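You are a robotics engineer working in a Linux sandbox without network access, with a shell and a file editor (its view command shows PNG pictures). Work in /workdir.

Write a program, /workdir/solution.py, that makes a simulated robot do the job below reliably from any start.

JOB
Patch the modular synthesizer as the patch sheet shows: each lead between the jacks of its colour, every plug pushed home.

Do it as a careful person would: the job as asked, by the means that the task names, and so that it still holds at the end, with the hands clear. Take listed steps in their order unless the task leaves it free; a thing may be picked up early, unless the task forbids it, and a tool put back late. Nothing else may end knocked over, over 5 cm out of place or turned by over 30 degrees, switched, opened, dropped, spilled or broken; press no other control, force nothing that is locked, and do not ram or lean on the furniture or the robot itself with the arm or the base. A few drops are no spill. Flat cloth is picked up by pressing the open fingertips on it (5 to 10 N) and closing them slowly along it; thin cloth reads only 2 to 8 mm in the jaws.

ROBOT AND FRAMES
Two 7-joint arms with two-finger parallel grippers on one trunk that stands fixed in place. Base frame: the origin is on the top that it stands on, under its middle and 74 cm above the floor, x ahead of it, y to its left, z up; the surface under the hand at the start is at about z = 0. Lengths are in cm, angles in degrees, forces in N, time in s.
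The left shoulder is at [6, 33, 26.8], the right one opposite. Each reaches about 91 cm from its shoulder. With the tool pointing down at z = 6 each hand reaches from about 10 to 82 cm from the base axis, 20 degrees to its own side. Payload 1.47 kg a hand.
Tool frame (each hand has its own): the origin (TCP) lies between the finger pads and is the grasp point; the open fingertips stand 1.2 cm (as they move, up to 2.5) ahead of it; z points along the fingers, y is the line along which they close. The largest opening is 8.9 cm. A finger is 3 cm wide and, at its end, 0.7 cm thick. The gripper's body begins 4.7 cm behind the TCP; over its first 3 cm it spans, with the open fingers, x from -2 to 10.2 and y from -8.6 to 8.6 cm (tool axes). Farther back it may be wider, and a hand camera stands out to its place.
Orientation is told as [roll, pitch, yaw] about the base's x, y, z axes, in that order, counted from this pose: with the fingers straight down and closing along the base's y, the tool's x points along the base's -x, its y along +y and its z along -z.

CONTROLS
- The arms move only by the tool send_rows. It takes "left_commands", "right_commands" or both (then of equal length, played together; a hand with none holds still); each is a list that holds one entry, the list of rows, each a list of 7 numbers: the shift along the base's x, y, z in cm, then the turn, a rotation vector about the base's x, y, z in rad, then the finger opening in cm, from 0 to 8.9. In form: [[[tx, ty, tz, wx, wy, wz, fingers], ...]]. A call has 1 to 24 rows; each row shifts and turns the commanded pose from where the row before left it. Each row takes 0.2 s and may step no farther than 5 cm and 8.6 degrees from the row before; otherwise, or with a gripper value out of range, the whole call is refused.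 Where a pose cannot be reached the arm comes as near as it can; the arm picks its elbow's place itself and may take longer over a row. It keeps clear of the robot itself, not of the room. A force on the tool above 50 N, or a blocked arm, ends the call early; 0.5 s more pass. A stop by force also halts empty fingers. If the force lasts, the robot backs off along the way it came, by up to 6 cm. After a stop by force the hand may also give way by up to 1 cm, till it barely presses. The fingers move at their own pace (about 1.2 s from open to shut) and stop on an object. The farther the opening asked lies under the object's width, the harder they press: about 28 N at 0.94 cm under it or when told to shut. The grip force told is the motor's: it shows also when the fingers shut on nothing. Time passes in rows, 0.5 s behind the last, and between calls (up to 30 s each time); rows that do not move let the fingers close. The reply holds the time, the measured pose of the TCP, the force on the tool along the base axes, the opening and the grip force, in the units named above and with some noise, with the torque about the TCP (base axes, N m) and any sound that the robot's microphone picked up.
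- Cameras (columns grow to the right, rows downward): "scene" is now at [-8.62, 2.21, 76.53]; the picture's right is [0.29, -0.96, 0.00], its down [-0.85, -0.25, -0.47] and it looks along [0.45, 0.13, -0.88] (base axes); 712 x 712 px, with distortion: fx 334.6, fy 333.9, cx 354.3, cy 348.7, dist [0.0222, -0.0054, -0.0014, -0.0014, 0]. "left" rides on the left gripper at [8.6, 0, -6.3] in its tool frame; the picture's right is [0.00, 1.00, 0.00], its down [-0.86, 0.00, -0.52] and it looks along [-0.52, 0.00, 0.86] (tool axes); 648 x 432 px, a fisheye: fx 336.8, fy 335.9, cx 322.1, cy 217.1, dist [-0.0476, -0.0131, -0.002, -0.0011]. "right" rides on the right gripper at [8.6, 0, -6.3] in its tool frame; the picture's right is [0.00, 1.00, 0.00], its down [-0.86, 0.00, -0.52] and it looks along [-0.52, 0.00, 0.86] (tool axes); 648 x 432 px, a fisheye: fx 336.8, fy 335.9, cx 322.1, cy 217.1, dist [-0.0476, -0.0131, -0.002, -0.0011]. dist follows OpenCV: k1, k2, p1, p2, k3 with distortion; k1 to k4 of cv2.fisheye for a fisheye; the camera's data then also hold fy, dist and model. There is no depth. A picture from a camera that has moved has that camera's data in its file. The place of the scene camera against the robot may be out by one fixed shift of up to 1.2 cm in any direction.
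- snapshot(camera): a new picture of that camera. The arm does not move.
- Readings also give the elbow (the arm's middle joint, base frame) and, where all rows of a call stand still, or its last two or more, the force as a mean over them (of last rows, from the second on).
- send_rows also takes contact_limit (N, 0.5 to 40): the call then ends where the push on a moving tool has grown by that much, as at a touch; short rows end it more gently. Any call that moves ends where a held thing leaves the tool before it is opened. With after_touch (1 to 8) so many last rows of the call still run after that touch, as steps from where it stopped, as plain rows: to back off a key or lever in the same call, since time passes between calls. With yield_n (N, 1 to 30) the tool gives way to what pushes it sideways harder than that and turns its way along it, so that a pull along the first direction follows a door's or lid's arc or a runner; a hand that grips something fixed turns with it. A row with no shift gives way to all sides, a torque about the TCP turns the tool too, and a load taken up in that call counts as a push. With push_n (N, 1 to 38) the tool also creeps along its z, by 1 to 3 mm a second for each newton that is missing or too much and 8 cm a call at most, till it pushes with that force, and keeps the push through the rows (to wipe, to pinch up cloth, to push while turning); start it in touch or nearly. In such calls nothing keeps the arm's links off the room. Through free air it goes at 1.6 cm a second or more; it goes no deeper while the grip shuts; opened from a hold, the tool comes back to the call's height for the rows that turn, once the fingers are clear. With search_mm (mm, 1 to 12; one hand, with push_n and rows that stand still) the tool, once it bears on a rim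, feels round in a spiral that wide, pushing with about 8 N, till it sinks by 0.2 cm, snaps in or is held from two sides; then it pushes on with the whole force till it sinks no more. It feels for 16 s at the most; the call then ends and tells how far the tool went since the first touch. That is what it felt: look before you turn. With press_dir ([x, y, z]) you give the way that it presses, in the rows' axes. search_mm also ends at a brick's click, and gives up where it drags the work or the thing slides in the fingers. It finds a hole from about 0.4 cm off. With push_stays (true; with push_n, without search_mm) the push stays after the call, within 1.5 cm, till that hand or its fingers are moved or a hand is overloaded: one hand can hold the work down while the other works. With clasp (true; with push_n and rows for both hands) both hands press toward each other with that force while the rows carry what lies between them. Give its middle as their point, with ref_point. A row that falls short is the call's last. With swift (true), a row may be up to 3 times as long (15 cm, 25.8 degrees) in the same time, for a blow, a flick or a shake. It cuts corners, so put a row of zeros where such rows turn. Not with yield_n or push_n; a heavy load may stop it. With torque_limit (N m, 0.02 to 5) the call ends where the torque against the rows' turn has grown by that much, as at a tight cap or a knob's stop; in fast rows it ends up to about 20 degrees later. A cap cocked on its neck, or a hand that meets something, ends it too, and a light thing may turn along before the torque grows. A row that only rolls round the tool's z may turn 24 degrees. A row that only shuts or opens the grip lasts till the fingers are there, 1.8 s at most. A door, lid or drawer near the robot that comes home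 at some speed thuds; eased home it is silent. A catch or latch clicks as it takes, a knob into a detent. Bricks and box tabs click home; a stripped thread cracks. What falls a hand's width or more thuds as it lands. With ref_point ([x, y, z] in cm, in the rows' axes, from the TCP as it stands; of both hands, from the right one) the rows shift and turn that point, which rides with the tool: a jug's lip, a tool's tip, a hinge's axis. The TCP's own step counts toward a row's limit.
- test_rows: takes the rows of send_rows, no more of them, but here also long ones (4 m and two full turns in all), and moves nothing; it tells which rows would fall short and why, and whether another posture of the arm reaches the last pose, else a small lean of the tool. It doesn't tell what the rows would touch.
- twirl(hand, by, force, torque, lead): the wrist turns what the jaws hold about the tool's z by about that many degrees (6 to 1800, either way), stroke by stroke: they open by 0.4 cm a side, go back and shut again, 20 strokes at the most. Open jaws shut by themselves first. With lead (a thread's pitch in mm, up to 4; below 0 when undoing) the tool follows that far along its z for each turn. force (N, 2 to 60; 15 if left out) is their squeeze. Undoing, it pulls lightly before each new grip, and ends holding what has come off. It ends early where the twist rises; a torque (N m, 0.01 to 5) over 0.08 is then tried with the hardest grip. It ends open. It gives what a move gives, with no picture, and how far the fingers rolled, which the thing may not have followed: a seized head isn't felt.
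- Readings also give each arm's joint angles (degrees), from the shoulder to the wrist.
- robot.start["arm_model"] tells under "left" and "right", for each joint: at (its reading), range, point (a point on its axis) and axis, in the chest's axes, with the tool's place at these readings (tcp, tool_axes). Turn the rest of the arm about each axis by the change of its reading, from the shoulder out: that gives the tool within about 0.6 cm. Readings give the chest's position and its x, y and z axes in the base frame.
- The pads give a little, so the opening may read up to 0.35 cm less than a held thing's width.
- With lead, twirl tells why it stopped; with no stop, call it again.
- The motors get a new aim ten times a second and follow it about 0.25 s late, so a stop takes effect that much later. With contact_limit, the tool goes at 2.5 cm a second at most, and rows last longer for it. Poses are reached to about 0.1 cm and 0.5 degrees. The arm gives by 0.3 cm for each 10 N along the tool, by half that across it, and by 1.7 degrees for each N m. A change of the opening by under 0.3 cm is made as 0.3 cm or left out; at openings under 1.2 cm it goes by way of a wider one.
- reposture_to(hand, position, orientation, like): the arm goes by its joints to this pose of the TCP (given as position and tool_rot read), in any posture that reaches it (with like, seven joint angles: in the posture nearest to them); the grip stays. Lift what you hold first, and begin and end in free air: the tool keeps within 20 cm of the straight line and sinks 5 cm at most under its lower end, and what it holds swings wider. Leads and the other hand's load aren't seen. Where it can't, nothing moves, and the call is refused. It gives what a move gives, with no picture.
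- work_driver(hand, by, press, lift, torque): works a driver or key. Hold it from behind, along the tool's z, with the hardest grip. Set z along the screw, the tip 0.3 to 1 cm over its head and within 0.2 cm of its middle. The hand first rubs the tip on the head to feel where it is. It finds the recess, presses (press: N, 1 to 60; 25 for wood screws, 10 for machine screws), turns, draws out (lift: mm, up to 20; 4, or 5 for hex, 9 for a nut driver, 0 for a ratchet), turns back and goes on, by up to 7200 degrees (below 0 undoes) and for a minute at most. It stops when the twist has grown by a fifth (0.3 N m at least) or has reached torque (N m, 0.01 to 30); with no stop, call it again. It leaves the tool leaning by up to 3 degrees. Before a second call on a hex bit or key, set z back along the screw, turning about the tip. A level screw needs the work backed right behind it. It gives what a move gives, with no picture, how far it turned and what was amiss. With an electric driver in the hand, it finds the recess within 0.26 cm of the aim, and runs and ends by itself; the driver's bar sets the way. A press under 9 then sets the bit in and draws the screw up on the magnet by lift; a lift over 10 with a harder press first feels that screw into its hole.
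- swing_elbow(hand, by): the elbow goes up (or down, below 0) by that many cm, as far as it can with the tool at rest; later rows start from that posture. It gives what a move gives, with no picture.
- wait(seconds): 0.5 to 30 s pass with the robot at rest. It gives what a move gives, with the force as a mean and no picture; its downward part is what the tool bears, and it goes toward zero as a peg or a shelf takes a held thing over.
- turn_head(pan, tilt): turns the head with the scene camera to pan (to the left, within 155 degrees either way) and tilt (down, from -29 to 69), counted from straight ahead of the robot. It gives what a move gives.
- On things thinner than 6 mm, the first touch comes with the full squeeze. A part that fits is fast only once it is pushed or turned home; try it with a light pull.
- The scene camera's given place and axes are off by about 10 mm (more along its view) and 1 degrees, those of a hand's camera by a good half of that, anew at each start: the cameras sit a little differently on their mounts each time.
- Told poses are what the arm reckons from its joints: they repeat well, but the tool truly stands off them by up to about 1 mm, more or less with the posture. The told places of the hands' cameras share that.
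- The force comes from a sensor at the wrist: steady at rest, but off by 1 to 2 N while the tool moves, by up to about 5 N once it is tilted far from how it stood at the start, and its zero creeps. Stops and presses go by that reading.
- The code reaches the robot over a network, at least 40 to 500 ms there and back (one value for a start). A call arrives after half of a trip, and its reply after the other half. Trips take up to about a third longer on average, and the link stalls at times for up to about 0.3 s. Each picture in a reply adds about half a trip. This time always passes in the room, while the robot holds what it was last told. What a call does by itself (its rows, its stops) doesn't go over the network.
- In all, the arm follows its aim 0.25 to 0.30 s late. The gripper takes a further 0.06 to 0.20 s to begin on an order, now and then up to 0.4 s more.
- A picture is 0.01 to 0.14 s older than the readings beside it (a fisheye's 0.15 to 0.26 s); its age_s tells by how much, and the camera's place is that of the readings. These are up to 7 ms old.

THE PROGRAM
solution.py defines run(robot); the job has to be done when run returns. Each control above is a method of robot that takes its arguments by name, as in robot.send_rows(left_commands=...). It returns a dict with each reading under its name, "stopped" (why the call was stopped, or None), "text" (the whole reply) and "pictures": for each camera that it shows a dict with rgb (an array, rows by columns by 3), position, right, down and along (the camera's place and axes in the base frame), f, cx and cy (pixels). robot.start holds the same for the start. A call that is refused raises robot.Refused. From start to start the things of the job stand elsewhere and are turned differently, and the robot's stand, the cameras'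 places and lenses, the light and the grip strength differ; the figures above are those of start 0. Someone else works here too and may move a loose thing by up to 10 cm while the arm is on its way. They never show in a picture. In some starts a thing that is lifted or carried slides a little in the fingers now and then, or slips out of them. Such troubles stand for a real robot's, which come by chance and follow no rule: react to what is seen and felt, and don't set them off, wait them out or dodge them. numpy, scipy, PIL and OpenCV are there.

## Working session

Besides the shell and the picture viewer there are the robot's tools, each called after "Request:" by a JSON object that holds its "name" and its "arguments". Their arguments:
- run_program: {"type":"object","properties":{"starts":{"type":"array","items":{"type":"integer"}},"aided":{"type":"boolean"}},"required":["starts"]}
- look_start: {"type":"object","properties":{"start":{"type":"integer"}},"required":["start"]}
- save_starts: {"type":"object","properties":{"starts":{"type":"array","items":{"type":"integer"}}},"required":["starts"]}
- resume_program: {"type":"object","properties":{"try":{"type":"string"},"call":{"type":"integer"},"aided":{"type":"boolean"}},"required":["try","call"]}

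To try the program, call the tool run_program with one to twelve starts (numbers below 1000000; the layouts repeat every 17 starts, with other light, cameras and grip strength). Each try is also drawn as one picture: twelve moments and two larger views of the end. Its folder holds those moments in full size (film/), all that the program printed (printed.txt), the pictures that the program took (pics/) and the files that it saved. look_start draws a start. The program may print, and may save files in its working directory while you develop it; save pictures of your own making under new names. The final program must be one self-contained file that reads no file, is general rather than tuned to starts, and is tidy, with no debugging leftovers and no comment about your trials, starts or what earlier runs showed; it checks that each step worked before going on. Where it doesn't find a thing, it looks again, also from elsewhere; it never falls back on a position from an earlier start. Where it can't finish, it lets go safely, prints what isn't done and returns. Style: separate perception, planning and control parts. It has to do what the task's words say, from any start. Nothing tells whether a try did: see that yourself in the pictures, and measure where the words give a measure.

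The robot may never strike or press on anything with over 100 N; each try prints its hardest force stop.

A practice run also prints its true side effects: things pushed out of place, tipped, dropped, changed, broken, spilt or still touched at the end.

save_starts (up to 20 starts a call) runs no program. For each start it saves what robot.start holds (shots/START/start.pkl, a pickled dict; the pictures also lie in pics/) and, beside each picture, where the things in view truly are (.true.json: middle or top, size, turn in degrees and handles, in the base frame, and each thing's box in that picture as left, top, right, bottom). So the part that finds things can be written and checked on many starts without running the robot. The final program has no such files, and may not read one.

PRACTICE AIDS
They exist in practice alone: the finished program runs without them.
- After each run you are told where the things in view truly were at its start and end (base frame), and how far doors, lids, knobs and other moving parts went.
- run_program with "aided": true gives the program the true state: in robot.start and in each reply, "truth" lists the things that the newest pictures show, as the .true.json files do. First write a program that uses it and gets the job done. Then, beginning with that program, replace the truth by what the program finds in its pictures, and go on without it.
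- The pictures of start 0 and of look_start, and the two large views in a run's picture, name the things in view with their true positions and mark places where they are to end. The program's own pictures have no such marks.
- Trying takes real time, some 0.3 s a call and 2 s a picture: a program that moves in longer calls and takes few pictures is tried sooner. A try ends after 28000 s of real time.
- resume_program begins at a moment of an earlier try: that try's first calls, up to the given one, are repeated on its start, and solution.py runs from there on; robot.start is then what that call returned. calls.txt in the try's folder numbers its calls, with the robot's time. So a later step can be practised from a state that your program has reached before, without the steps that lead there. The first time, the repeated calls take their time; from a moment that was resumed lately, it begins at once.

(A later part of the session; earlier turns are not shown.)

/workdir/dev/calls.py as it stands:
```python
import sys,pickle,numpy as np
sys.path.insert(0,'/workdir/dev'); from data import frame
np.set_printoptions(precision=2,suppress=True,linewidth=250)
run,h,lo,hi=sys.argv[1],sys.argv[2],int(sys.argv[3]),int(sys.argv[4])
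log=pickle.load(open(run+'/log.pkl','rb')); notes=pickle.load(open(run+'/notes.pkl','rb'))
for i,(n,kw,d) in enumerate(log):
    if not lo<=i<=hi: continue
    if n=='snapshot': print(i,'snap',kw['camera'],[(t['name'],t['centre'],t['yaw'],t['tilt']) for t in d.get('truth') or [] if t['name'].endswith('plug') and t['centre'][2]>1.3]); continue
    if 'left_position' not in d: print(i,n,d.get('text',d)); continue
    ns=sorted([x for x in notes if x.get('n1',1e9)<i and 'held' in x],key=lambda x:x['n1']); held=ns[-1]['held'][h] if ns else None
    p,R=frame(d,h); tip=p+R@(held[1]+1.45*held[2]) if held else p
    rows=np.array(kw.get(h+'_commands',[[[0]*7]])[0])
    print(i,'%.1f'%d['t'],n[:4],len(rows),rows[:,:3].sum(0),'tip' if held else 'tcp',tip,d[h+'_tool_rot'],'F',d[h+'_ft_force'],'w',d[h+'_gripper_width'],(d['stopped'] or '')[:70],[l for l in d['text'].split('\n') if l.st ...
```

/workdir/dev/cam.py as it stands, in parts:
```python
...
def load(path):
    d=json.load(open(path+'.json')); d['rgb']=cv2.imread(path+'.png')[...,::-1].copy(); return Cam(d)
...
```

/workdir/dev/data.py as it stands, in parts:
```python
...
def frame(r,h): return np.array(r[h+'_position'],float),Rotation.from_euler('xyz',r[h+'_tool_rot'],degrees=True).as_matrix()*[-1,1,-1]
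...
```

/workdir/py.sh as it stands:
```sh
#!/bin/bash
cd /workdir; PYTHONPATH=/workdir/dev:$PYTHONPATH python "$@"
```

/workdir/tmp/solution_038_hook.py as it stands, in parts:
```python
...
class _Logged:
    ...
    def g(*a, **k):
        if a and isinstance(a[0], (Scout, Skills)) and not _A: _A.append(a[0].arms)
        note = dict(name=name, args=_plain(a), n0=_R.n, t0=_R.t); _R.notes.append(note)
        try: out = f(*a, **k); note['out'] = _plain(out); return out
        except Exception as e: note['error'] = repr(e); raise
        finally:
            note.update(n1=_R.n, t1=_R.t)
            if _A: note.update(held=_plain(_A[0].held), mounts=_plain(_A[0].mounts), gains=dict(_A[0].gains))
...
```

```bash
cd /workdir; ./py.sh dev/calls.py runs/038_start87 right 209 229 | cut -c1-170;  ./py.sh dev/calls.py runs/038_start87 right 276 283 | cut -c1-170; ./py.sh dev/calls.py runs/038_start98 right 157 290 | cut -c1-130 | grep -v " send [23] " | head -80
```

```text
209 376.2 send 6 [-0.32 -0.66 -6.  ] tip [16.16 35.36  6.25] [0.4, -33.9, 164.6] F [-0.4, -0.2, -0.6] w 1.12  
210 377.3 send 2 [-0.08 -0.02 -0.56] tip [16.03 35.33  5.66] [0.4, -33.9, 164.6] F [-0.2, -0.3, -0.1] w 1.12  
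211 379.4 send 10 [ 0.   0.  -1.5] tip [16.07 35.41  5.24] [0.4, -33.8, 164.6] F [0.0, -0.5, 0.5] w 1.12 stopped in row 8 (right hand): the force on the tool changed by a
212 380.5 send 2 [0.  0.  0.5] tip [16.03 35.34  5.74] [0.4, -33.9, 164.6] F [-0.1, 0.3, -0.8] w 1.12  
213 381.5 send 2 [ 0.24  0.68 -0.05] tip [16.25 36.01  5.65] [0.4, -33.9, 164.6] F [-0.3, -0.1, -0.6] w 1.12  
214 384.2 send 10 [ 0.   0.  -1.5] tip [16.31 36.05  4.7 ] [0.4, -33.8, 164.6] F [0.4, 0.7, -0.3] w 1.12 stopped in row 10 (right hand): the force on the tool changed by 
215 385.2 send 2 [ 0.    0.   -0.45] tip [16.28 36.06  4.63] [0.4, -34.0, 164.6] F [0.0, -2.1, 2.7] w 1.12  
216 386.3 send 2 [-0.01 -0.06 -0.44] tip [16.32 36.05  4.45] [0.3, -34.0, 164.6] F [0.2, -2.7, 5.9] w 1.12  
217 387.3 send 2 [-0.   -0.07 -0.43] tip [16.31 36.06  4.34] [0.1, -34.2, 164.8] F [-0.5, -3.5, 9.7] w 1.12  
218 388.4 send 2 [-0.02 -0.08 -0.32] tip [16.33 36.09  4.27] [-0.1, -34.3, 164.9] F [-0.2, -4.1, 12.8] w 1.12  
219 389.4 send 2 [-0.01 -0.1  -0.24] tip [16.32 36.09  4.24] [-0.3, -34.4, 165.0] F [-0.7, -3.7, 14.3] w 1.12  
220 390.5 send 2 [-0.02 -0.09 -0.22] tip [16.3  36.08  4.06] [-0.7, -34.4, 165.1] F [0.2, -1.5, 14.7] w 1.12  
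221 391.5 send 2 [-0.   -0.04 -0.28] tip [16.3  36.08  4.06] [-0.7, -34.5, 165.2] F [0.1, -2.8, 18.0] w 1.12  
222 394.0 send 9 [0. 0. 0.] tip [16.23 36.08  3.93] [-1.0, -35.0, 165.5] F [-1.4, -3.7, 17.4] w 1.12  
223 395.0 send 2 [-0.04 -0.09 -0.21] tip [16.23 36.07  3.92] [-1.1, -34.8, 165.6] F [-1.0, -2.3, 19.4] w 1.12  
224 397.4 send 9 [0. 0. 0.] tip [16.22 36.07  3.82] [-1.1, -35.0, 165.4] F [-0.7, -3.1, 18.7] w 1.12  
225 398.5 send 2 [-0.02 -0.08 -0.2 ] tip [16.21 36.07  3.82] [-1.2, -35.0, 165.5] F [-0.2, -3.2, 20.8] w 1.12  
226 400.9 send 9 [0. 0. 0.] tip [16.19 36.03  3.73] [-1.4, -34.8, 165.7] F [-0.1, -2.6, 19.6] w 1.12  ['heard: snap']
227 402.0 send 2 [0.  0.  0.5] tip [16.19 36.02  3.73] [-1.4, -34.6, 165.5] F [0.1, 2.3, 12.3] w 1.12  
228 403.6 send 1 [0. 0. 0.] tip [16.18 36.02  3.75] [-1.4, -34.7, 165.6] F [0.0, 0.2, -0.3] w 2.21  
229 408.6 send 21 [ 16.3  -57.23  23.34] tip [ 33.94 -22.48  25.53] [1.4, -14.1, 134.1] F [0.1, 0.2, -0.4] w 2.21  
276 486.1 send 2 [0.   0.   0.14] tip [20.38 25.08  4.79] [0.0, -30.6, 165.0] F [-1.3, 0.5, 2.8] w 1.12  
277 487.1 send 2 [ 0.    0.   -0.45] tip [20.38 25.05  4.52] [0.1, -30.6, 165.0] F [-1.2, -0.7, 5.7] w 1.12  
278 488.2 send 2 [ 0.   -0.02 -0.44] tip [20.41 25.09  4.45] [0.0, -30.8, 165.1] F [-1.5, -3.2, 11.5] w 1.12  
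279 489.2 send 2 [-0.   -0.07 -0.33] tip [20.43 25.1   4.34] [-0.2, -30.9, 165.2] F [-1.6, -3.0, 13.8] w 1.12  
280 490.3 send 2 [-0.01 -0.07 -0.28] tip [20.45 25.12  4.27] [-0.4, -31.0, 165.3] F [-1.0, -4.0, 17.8] w 1.12  
281 491.3 send 2 [ 0.01 -0.09 -0.16] tip [20.51 25.04  3.86] [-0.5, -30.9, 165.2] F [-1.2, -0.8, 13.0] w 1.12  ['heard: snap']
282 492.4 send 2 [0.   0.   0.26] tip [20.51 25.01  3.86] [-0.5, -30.7, 165.1] F [-0.4, 1.9, 7.9] w 1.12  
283 494.0 send 1 [0. 0. 0.] tip [20.52 25.01  3.85] [-0.5, -30.8, 165.0] F [-0.2, 0.5, -0.4] w 2.21  
157 snap right []
158 281.5 send 10 [-0.06  8.71 -5.85] tcp [29.43 -4.33 19.2 ] [0.0, -32.9, 125.0] F [1.1, 0.3, 1.0] w 3.28  
159 282.9 send 1 [0. 0. 0.] tcp [29.44 -4.34 19.2 ] [0.0, -32.9, 125.0] F [0.9, 0.3, 1.1] w 1.12  
160 287.7 send 19 [-6.18 28.74 -2.12] tip [21.6  24.86 12.14] [-0.2, -37.9, 164.8] F [1.3, 0.3, 1.0] w 1.12  
161 snap right []
162 290.3 send 6 [-0.15 -0.78 -6.  ] tip [21.48 24.02  6.11] [0.0, -38.0, 164.8] F [1.2, 0.4, 1.3] w 1.12  
164 293.6 send 10 [ 0.   0.  -1.5] tip [21.4  24.2   5.06] [-0.1, -38.1, 165.0] F [1.5, 0.4, 2.2] w 1.12 stopped in row 8 (right h
167 297.8 send 10 [ 0.   0.  -1.5] tip [21.1  24.97  5.04] [-0.1, -38.2, 165.0] F [1.2, 0.5, 2.0] w 1.12 stopped in row 7 (right h
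170 301.8 send 10 [ 0.   0.  -1.5] tip [21.84 24.69  5.13] [-0.1, -38.2, 165.0] F [1.0, 0.6, 2.1] w 1.12 stopped in row 7 (right h
173 305.9 send 10 [ 0.   0.  -1.5] tip [21.46 24.78  5.15] [-0.1, -38.2, 165.0] F [1.2, 0.3, 2.3] w 1.12 stopped in row 7 (right h
176 309.9 send 10 [ 0.   0.  -1.5] tip [21.77 24.88  5.16] [-0.1, -38.2, 165.0] F [0.9, 0.3, 2.1] w 1.12 stopped in row 7 (right h
179 314.0 send 10 [ 0.   0.  -1.5] tip [21.63 24.65  5.15] [-0.1, -38.2, 165.0] F [1.1, 0.4, 2.3] w 1.12 stopped in row 7 (right h
182 318.1 send 10 [ 0.   0.  -1.5] tip [21.62 24.96  5.15] [-0.1, -38.2, 165.0] F [1.2, 0.3, 2.3] w 1.12 stopped in row 7 (right h
185 322.2 send 10 [ 0.   0.  -1.5] tip [21.5  24.62  5.16] [-0.1, -38.2, 165.0] F [1.1, 0.6, 2.4] w 1.12 stopped in row 7 (right h
188 326.2 send 10 [ 0.   0.  -1.5] tip [21.94 24.67  5.16] [-0.1, -38.2, 165.0] F [1.2, 0.3, 2.3] w 1.12 stopped in row 6 (right h
191 330.3 send 10 [ 0.   0.  -1.5] tip [21.26 24.87  5.16] [-0.1, -38.2, 165.0] F [1.2, 0.4, 2.3] w 1.12 stopped in row 7 (right h
194 334.4 send 10 [ 0.   0.  -1.5] tip [21.98 24.79  5.16] [-0.1, -38.2, 165.0] F [1.0, 0.2, 2.2] w 1.12 stopped in row 7 (right h
197 338.6 send 10 [ 0.   0.  -1.5] tip [21.9  24.55  5.13] [-0.1, -38.1, 165.0] F [1.3, 0.4, 2.1] w 1.08 stopped in row 7 (right h
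200 342.6 send 10 [ 0.   0.  -1.5] tip [21.36 25.02  5.15] [-0.1, -38.2, 165.0] F [1.2, 0.3, 2.4] w 1.08 stopped in row 7 (right h
203 346.7 send 10 [ 0.   0.  -1.5] tip [21.32 24.66  5.14] [-0.1, -38.2, 165.0] F [1.2, 0.5, 2.4] w 1.08 stopped in row 7 (right h
204 349.0 send 8 [0. 0. 7.] tip [21.29 24.68 12.12] [-0.2, -38.1, 165.0] F [1.5, 0.6, 1.0] w 1.08  
205 350.2 swin 1 [0 0 0] tip [21.31 24.64 12.07] [-0.1, -38.1, 165.0] F [1.4, 0.6, 1.2] w 1.08  
207 snap right []
208 354.1 send 6 [-0.4  -0.62 -6.05] tip [21.16 24.19  6.18] [0.2, -38.2, 149.7] F [1.4, 0.7, 1.5] w 1.08  
210 357.1 send 10 [ 0.   0.  -1.5] tip [21.35 24.24  5.15] [0.3, -38.2, 149.7] F [1.2, 0.5, 2.5] w 1.08 stopped in row 7 (right ha
213 361.2 send 10 [ 0.   0.  -1.5] tip [21.63 24.78  5.15] [0.2, -38.2, 149.7] F [1.3, 0.2, 2.4] w 1.08 stopped in row 7 (right ha
216 365.3 send 10 [ 0.   0.  -1.5] tip [21.86 24.67  5.14] [0.3, -38.2, 149.7] F [1.4, 0.3, 2.0] w 1.08 stopped in row 7 (right ha
219 369.5 send 10 [ 0.   0.  -1.5] tip [21.47 24.87  5.15] [0.2, -38.2, 149.7] F [1.3, 0.6, 2.2] w 1.08 stopped in row 7 (right ha
222 373.5 send 10 [ 0.   0.  -1.5] tip [21.76 24.84  5.15] [0.3, -38.2, 149.7] F [1.4, 0.4, 2.0] w 1.08 stopped in row 7 (right ha
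225 377.7 send 10 [ 0.   0.  -1.5] tip [21.66 24.66  5.13] [0.3, -38.2, 149.7] F [1.3, 0.1, 2.2] w 1.08 stopped in row 7 (right ha
228 381.7 send 10 [ 0.   0.  -1.5] tip [21.65 24.97  5.13] [0.3, -38.2, 149.7] F [1.4, 0.5, 2.2] w 1.08 stopped in row 7 (right ha
231 385.8 send 10 [ 0.   0.  -1.5] tip [21.45 24.65  5.15] [0.3, -38.2, 149.7] F [1.4, 0.0, 2.4] w 1.08 stopped in row 7 (right ha
234 389.9 send 10 [ 0.   0.  -1.5] tip [22.01 24.61  5.09] [0.3, -38.1, 149.7] F [1.5, 0.6, 1.1] w 1.08 stopped in row 7 (right ha
237 393.9 send 10 [ 0.   0.  -1.5] tip [21.33 25.02  5.13] [0.2, -38.2, 149.7] F [1.4, 0.3, 2.2] w 1.08 stopped in row 7 (right ha
240 398.0 send 10 [ 0.   0.  -1.5] tip [21.93 24.78  5.15] [0.3, -38.2, 149.7] F [1.5, 0.5, 1.9] w 1.08 stopped in row 7 (right ha
243 402.0 send 10 [ 0.   0.  -1.5] tip [21.77 24.45  5.14] [0.3, -38.2, 149.7] F [1.3, 0.3, 2.4] w 1.08 stopped in row 7 (right ha
246 406.1 send 10 [ 0.   0.  -1.5] tip [21.48 25.1   5.13] [0.3, -38.2, 149.7] F [1.3, 0.4, 2.3] w 1.08 stopped in row 7 (right ha
249 410.1 send 10 [ 0.   0.  -1.5] tip [21.37 24.77  5.12] [0.3, -38.2, 149.7] F [1.6, 0.4, 2.2] w 1.08 stopped in row 7 (right ha
250 412.4 send 8 [0. 0. 7.] tip [21.31 24.82 12.15] [-0.3, -37.8, 150.0] F [1.4, 0.5, 0.9] w 1.08  
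251 414.6 send 7 [ 0.51  0.59 -0.02] tip [21.68 24.76 12.12] [0.6, -38.3, 179.5] F [1.0, 0.4, 0.8] w 1.08  
252 snap right []
253 417.2 send 6 [-0.01 -0.72 -6.  ] tip [21.68 24.04  6.12] [-0.2, -38.1, 179.9] F [1.1, 0.6, 1.1] w 1.08  
255 420.2 send 10 [ 0.   0.  -1.5] tip [21.65 24.08  5.12] [-0.2, -38.1, 179.9] F [1.0, 0.4, 2.0] w 1.08 stopped in row 7 (right h
258 424.4 send 10 [ 0.   0.  -1.5] tip [21.66 24.77  5.11] [-0.1, -38.1, 179.9] F [1.0, 0.4, 2.2] w 1.08 stopped in row 7 (right h
261 428.4 send 10 [ 0.   0.  -1.5] tip [21.89 24.75  5.12] [-0.1, -38.1, 179.9] F [0.8, -0.1, 2.0] w 1.08 stopped in row 7 (right 
264 432.5 send 10 [ 0.   0.  -1.5] tip [21.44 24.77  5.12] [-0.1, -38.1, 179.9] F [1.0, 0.0, 2.0] w 1.08 stopped in row 7 (right h
267 436.5 send 10 [ 0.   0.  -1.5] tip [21.78 24.87  5.11] [-0.1, -38.1, 179.9] F [1.1, 0.3, 2.0] w 1.08 stopped in row 6 (right h
270 440.6 send 10 [ 0.   0.  -1.5] tip [21.76 24.66  5.13] [-0.1, -38.1, 179.9] F [1.2, 0.2, 1.9] w 1.08 stopped in row 7 (right h
273 444.8 send 10 [ 0.   0.  -1.5] tip [21.56 24.87  5.13] [0.0, -38.2, 179.9] F [1.0, 0.0, 2.3] w 1.08 stopped in row 7 (right ha
276 448.9 send 10 [ 0.   0.  -1.5] tip [21.54 24.67  5.13] [-0.1, -38.2, 179.9] F [1.1, 0.6, 2.3] w 1.08 stopped in row 7 (right h
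279 453.5 send 10 [ 0.   0.  -1.5] tip [22.15 24.76  4.42] [-0.1, -38.0, 179.9] F [2.0, 2.4, -1.9] w 1.08 stopped in row 10 (right
285 461.3 send 9 [0. 0. 0.] tip [21.97 24.78  4.11] [-0.6, -38.8, -179.6] F [0.1, 0.8, 12.0] w 1.08  
287 464.8 send 9 [0. 0. 0.] tip [21.97 24.78  3.65] [-0.8, -38.6, -179.5] F [0.5, 2.1, 8.8] w 1.08  ['heard: snap']
289 467.5 send 1 [0. 0. 0.] tip [21.97 24.78  3.65] [-0.9, -38.5, -179.6] F [1.2, 0.4, 1.2] w 2.2  
290 472.2 send 19 [ 10.77 -52.27  23.55] tip [ 34.47 -28.44  26.79] [0.7, -14.5, 134.8] F [0.8, 0.0, 0.6] w 2.2  
```

```bash
cd /workdir; python dev/notes.py runs/038_start98 149 165 | cut -c1-260; cat > tmp/offs.py <<'EOF'
import sys,glob,pickle,numpy as np
from data import frame
np.set_printoptions(precision=2,suppress=True,linewidth=250)
R=[]
for run in sys.argv[1:]:
    log=pickle.load(open(run+'/log.pkl','rb')); notes=pickle.load(open(run+'/notes.pkl','rb'))
    for n in notes:
        if n['name']=='enter' and 'error' not in n:
            h,place=n['args'][1:3]; d=log[n['n1']][2]; g=n['held'][h]; p,A=frame(d,h); tip=p+A@(g[1]+1.4*g[2]); yaw=np.radians(d[h+'_tool_rot'][2]); off=tip-place
            pecks=sum(1 for m in notes if m['name']=='peck' and n['n0']<=m['n0']<n['n1'])-1
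            picked=[m for m in notes if m['name']=='close_on' and m['n1']<=n['n0'] and m['args'][1]==h][-1]; lying=abs(picked['args'][3][2][2])<0.05
            R.append((lying,off[0]*np.cos(yaw)+off[1]*np.sin(yaw),-off[0]*np.sin(yaw)+off[1]*np.cos(yaw),pecks,np.degrees(np.arctan2(g[2][0],g[2][2])),h=='left'))
            if pecks>1: print(run,n['n0'],h,np.array(R[-1]))
R=np.array(R)
for ly in(0,1):
    r=R[R[:,0]==ly]; print('lying' if ly else 'hanging',len(r),'along',r[:,1].mean().round(2),r[:,1].std().round(2),'across',r[:,2].mean().round(2),r[:,2].std().round(2),'pecks',np.bincount(r[:,3].astype(int)))
r=R[R[:,0]==0]
for lo,hi in((30,33.5),(33.5,35),(35,37),(37,42)):
    q=r[(r[:,4]>lo)&(r[:,4]<=hi)]; print(lo,hi,len(q),q[:,1].mean().round(2),q[:,1].std().round(2))
EOF
./py.sh tmp/offs.py runs/038*
```

```text
149 159 t260+22 take_other_end (,left,yellow) -> None
149 151 t260+11 hang (,left) -> None
152 157 t273+5 sight (,right,yellow) -> Pl[28.7  -3.16 15.56][ 0.09 -0.05 -1.  ]
153 153 t273+0 find_hanging (,yellow) -> Pl[28.7  -3.09 15.61][ 0.04  0.07 -1.  ]
155 155 t276+0 find_hanging (,yellow) -> Pl[29.52 -3.9  16.11][ 0.03 -0.   -1.  ]
155 155 t276+0 triangulate (yellow) -> Pl[28.74 -3.19 15.6 ][ 0.09 -0.05 -0.99]
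157 157 t278+0 find_hanging (,yellow) -> Pl[28.66 -3.06 15.49][ 0.06  0.01 -1.  ]
157 157 t278+0 triangulate (yellow) -> Pl[28.7  -3.16 15.56][ 0.09 -0.05 -1.  ]
159 203 t283+64 insert (,right,yellow,(3,0)) -> Mishap('the pin did not find its jack')
161 161 t288+0 barrel_ends (,yellow) -> (0.02,0.04)
161 203 t288+59 enter (,right) -> Mishap('the pin did not find its jack')
runs/038_start106 289 left [ 0.    0.22 -0.02  3.   33.03  1.  ]
runs/038_start108 48 right [ 1.    0.2  -0.04  3.   29.8   0.  ]
runs/038_start108 182 left [ 1.    0.14 -0.    3.   30.    1.  ]
runs/038_start115 154 right [ 0.   -0.27 -0.05  2.   34.26  0.  ]
runs/038_start115 286 left [ 0.    0.37  0.01  9.   33.05  1.  ]
runs/038_start86 65 left [ 0.   -0.23  0.04  2.   35.9   1.  ]
runs/038_start90 104 right [ 1.    0.23 -0.06  3.   30.    0.  ]
runs/038_start90 166 right [ 0.   -0.25 -0.02  2.   38.39  0.  ]
runs/038_start98 252 right [ 0.   -0.48 -0.01  8.   37.99  0.  ]
runs/038_start98 350 left [ 1.    0.21  0.01  3.   30.2   1.  ]
hanging 60 along -0.01 0.11 across -0.01 0.03 pecks [ 0 54  3  1  0  0  0  0  1  1]
lying 60 along 0.02 0.06 across -0.02 0.03 pecks [ 0 56  0  4]
30 33.5 36 0.04 0.08
33.5 35 15 -0.03 0.07
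35 37 7 -0.09 0.07
37 42 2 -0.36 0.11
```

```bash
cd /workdir; cat > tmp/offs2.py <<'EOF'
import sys,glob,pickle,numpy as np
from data import frame
np.set_printoptions(precision=3,suppress=True,linewidth=250)
R=[]
for run in sys.argv[1:]:
    log=pickle.load(open(run+'/log.pkl','rb')); notes=pickle.load(open(run+'/notes.pkl','rb'))
    for n in notes:
        if n['name']=='enter' and 'error' not in n:
            ph=[m for m in notes if m['name']=='push_home' and m['n0']==n['n1']]
            h,place=n['args'][1:3]; d=log[n['n1']][2]; g=n['held'][h]; p,A=frame(d,h); tip=p+A@(g[1]+1.4*g[2]); yaw=np.radians(d[h+'_tool_rot'][2]); off=tip-place
            picked=[m for m in notes if m['name']=='close_on' and m['n1']<=n['n0'] and m['args'][1]==h][-1]; way=picked['args'][3][2]
            if abs(way[2])<0.97 or way[2]==-1: continue
            y=np.radians(log[picked['n0']][2][h+'_tool_rot'][2]); lean=np.degrees(np.arctan2(-way@[np.cos(y),np.sin(y),0],-way[2]))
            R.append((lean,off[0]*np.cos(yaw)+off[1]*np.sin(yaw),h=='left'))
R=np.array(R); 
for hh in(0,1):
    r=R[R[:,2]==hh]; c=np.polyfit(r[:,0],r[:,1],1); print(hh,len(r),'lean',r[:,0].mean().round(1),r[:,0].std().round(1),'fit',c,'sd',r[:,1].std().round(3),(r[:,1]-np.polyval(c,r[:,0])).std().round(3))
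print(R[np.argsort(R[:,0])].T.round(2))
EOF
./py.sh tmp/offs2.py runs/038*; ./py.sh tmp/offs2.py runs/027* | head -2
```

```text
0 24 lean 0.9 2.1 fit [-0.046  0.007] sd 0.129 0.085
1 36 lean -0.2 1.6 fit [-0.034  0.005] sd 0.094 0.077
[[-3.53 -3.46 -2.91 -2.77 -2.74 -2.68 -2.66 -2.34 -2.29 -1.76 -1.33 -1.26 -0.96 -0.95 -0.94 -0.93 -0.67 -0.64 -0.52 -0.28 -0.08  0.03  0.15  0.21  0.23  0.25  0.26  0.28  0.34  0.4   0.42  0.43  0.46  0.5   0.57  0.58  0.74  0.78  0.8   0.95  0.98
   1.02  1.05  1.16  1.33  1.36  1.48  1.59  1.59  1.73  1.84  2.01  2.11  2.4   2.88  2.95  3.01  3.57  5.09  5.38]
 [ 0.09  0.12  0.05  0.22  0.04  0.05  0.07 -0.02 -0.01  0.12 -0.03  0.05  0.03  0.03  0.37  0.06  0.04 -0.01  0.06 -0.04 -0.06 -0.01  0.04 -0.    0.03  0.04 -0.02  0.06  0.04 -0.1   0.02 -0.03  0.11 -0.05  0.04  0.02  0.01 -0.04 -0.03 -0.03  0.
  -0.02 -0.03 -0.27 -0.05 -0.05  0.    0.01 -0.05 -0.01 -0.03 -0.05 -0.01 -0.09 -0.1  -0.04 -0.23 -0.1  -0.48 -0.25]
 [ 0.    0.    1.    1.    1.    1.    0.    1.    1.    1.    1.    1.    0.    1.    1.    1.    1.    1.    0.    1.    1.    1.    1.    1.    0.    1.    1.    1.    1.    1.    1.    1.    0.    1.    1.    1.    0.    0.    1.    0.    0.
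   0.    0.    0.    1.    1.    0.    0.    0.    1.    0.    0.    0.    0.    1.    0.    1.    1.    0.    0.  ]]
0 22 lean 1.7 2.6 fit [-0.036  0.067] sd 0.116 0.071
1 33 lean -0.2 2.4 fit [-0.037 -0.006] sd 0.102 0.053
```

```bash
cd /workdir; ls; wc -l src/*; cat build.sh; cat src/a_head.py
```

```text
build.sh
dev
pics
py.sh
runs
shots
solution.py
src
start0
tmp
  164 src/a_head.py
  484 src/b_see.py
  586 src/c_plan.py
  174 src/d_ctrl.py
  551 src/e_job.py
 1959 total
#!/bin/bash
cd /workdir; cat src/a_head.py src/b_see.py src/c_plan.py src/d_ctrl.py src/e_job.py "$@" > solution.py && python -c "import ast;ast.parse(open('solution.py').read())" && wc -l solution.py
"""Patch a modular synthesizer as its patch sheet shows.

One hand picks a lead up by a plug and lets it hang, the other takes the
hanging plug, and each hand then pushes its plug home in its jack.
Lengths are in cm, angles in degrees, forces in N.
"""
import contextlib
import itertools

import cv2
import numpy as np
from scipy.optimize import least_squares, minimize
from scipy.spatial.distance import cdist
from scipy.spatial.transform import Rotation

# =============================================================================
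# Shapes of the things and of the gripper
# =============================================================================

HANDS = ("left", "right")
OTHER = {"left": "right", "right": "left"}
SIDE = {"left": 1.0, "right": -1.0}
UP = np.array([0.0, 0.0, 1.0])

# Hue and usual strength of each colour of lead.
COLOURS = {"red": (3.0, 0.68), "yellow": (47.0, 0.68), "green": (125.0, 0.48),
           "blue": (223.0, 0.55), "purple": (282.0, 0.42)}

# A plug is told by the middle of its barrel's front face and the way its pin points.
PIN, BARREL, TAIL = 1.4, 2.7, 1.0
BARREL_R, CABLE = 0.55, 30
LYING_HEIGHT = 1.05

# A jack is (column, row): columns from the left, row 0 the upper and farther one.
JACKS = list(itertools.product(range(6), range(2)))
COLUMN_PITCH, ROW_PITCH, PANEL_HEIGHT = 5.554, 4.0, 5.3
KNOB_BEHIND, KNOB_HEIGHT = 5.6, 1.3

# The sheet: right of its middle (u) and up its slope (v).
SHEET_SIZE, SHEET_LEAN = (42.0, 29.7), 27.0
SHEET_PITCH, SHEET_ROWS, SHEET_KNOBS, SHEET_FRAME = 6.55, (19.3, 13.9), 23.8, (12.0, 26.8)

# The two corners of a fingertip in the tool frame: off and on the camera's side.
HEEL, TOE = np.array([-1.5, 0.0, 2.42]), np.array([1.5, 0.0, 2.45])


class Mishap(Exception):
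    """A step did not work out; the job may go on from what is found then."""


def unit(vector):
    return np.asarray(vector, float) / np.linalg.norm(vector)


def heading(angle):
    return np.array([np.cos(np.radians(angle)), np.sin(np.radians(angle)), 0.0])


def bearing(vector):
    return np.degrees(np.arctan2(vector[1], vector[0]))


def wrapped(angle):
    return (angle + 180.0) % 360.0 - 180.0


def turn(yaw, pitch=0.0):
    (cy, sy, _), (cp, sp, _) = heading(yaw), heading(pitch)
    return np.array([[cy * cp, -sy, cy * sp], [sy * cp, cy, sy * sp], [-sp, 0.0, cp]])


def tool_axes(pose):
    """The tool's axes at a pose, which is [x, y, z, yaw, pitch]."""
    return turn(pose[3], pose[4]) * [-1.0, 1.0, -1.0]


def spin_between(axes, other):
    return Rotation.from_matrix(other @ axes.T).as_rotvec()


def pose_with(tool_point, at, yaw, pitch):
    """The pose that brings a point of the tool frame to a place."""
    pose = np.array([0.0, 0.0, 0.0, yaw, pitch])
    pose[:3] = at - tool_axes(pose) @ tool_point
    return pose


def shifted(pose, shift):
    return pose + np.r_[shift, 0.0, 0.0]


class Plug:
    def __init__(self, front, way):
        self.front, self.way = np.asarray(front, float), unit(way)

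    def behind(self, distance):
        """The point on the axis so far behind the barrel's front."""
        return self.front - np.multiply.outer(distance, self.way)

    @property
    def tip(self):
        return self.behind(-PIN)

    def in_base(self, place, axes):
        return Plug(place + axes @ self.front, axes @ self.way)

    def squeezed(self, across):
        """As two pads that close along a direction turn it."""
        way = unit(self.way - across * (self.way @ across))
        return Plug(self.behind(BARREL / 2) + BARREL / 2 * way, way)

    def in_tool(self, place, axes):
        """As the closed pads hold it: in the plane between them."""
        plug = self.squeezed(axes[:, 1])
        return Plug((plug.front - place) @ axes * [1.0, 0.0, 1.0], plug.way @ axes)

    @property
    def slant(self):
        """Of a held plug: its angle from the fingers toward the camera."""
        return np.degrees(np.arctan2(self.way[0], self.way[2]))


class Panel:
    """The synthesizer's panel, told by the middle of its field of jacks."""

    def __init__(self, middle, yaw):
        self.middle, self.yaw = np.asarray(middle, float), yaw

    def point(self, back, left, up=0.0):
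        return self.middle + np.stack(np.broadcast_arrays(back, left, up), axis=-1) @ turn(self.yaw).T

    def jack(self, jack):
        return self.point((0.5 - jack[1]) * ROW_PITCH, (2.5 - jack[0]) * COLUMN_PITCH)

    def tail(self, jack):
        """Where the cable leaves a plug that is home."""
        return self.jack(jack) + (BARREL + TAIL) * UP

    def shift_from(self, other):
        return max(np.linalg.norm(self.jack(jack) - other.jack(jack)) for jack in JACKS)

    def carries(self, place):
        back, left, _ = (place - self.middle) @ turn(self.yaw)
        return -4.5 < back < 9.7 and abs(left) < 18.0

    def knob(self, column):
        return self.point(ROW_PITCH / 2 + KNOB_BEHIND, (2.5 - column) * COLUMN_PITCH)


class Sheet:
    """The patch sheet, told by the middle of its lower edge."""

    def __init__(self, foot, yaw):
        self.foot, self.yaw = np.asarray(foot, float), yaw
        self.back, left, self.up = turn(yaw, SHEET_LEAN).T
        self.right = -left

    def point(self, u, v):
        return self.foot + np.multiply.outer(u, self.right) + np.multiply.outer(v, self.up)

    def disc(self, jack):
        return (jack[0] - 2.5) * SHEET_PITCH, SHEET_ROWS[jack[1]]
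```

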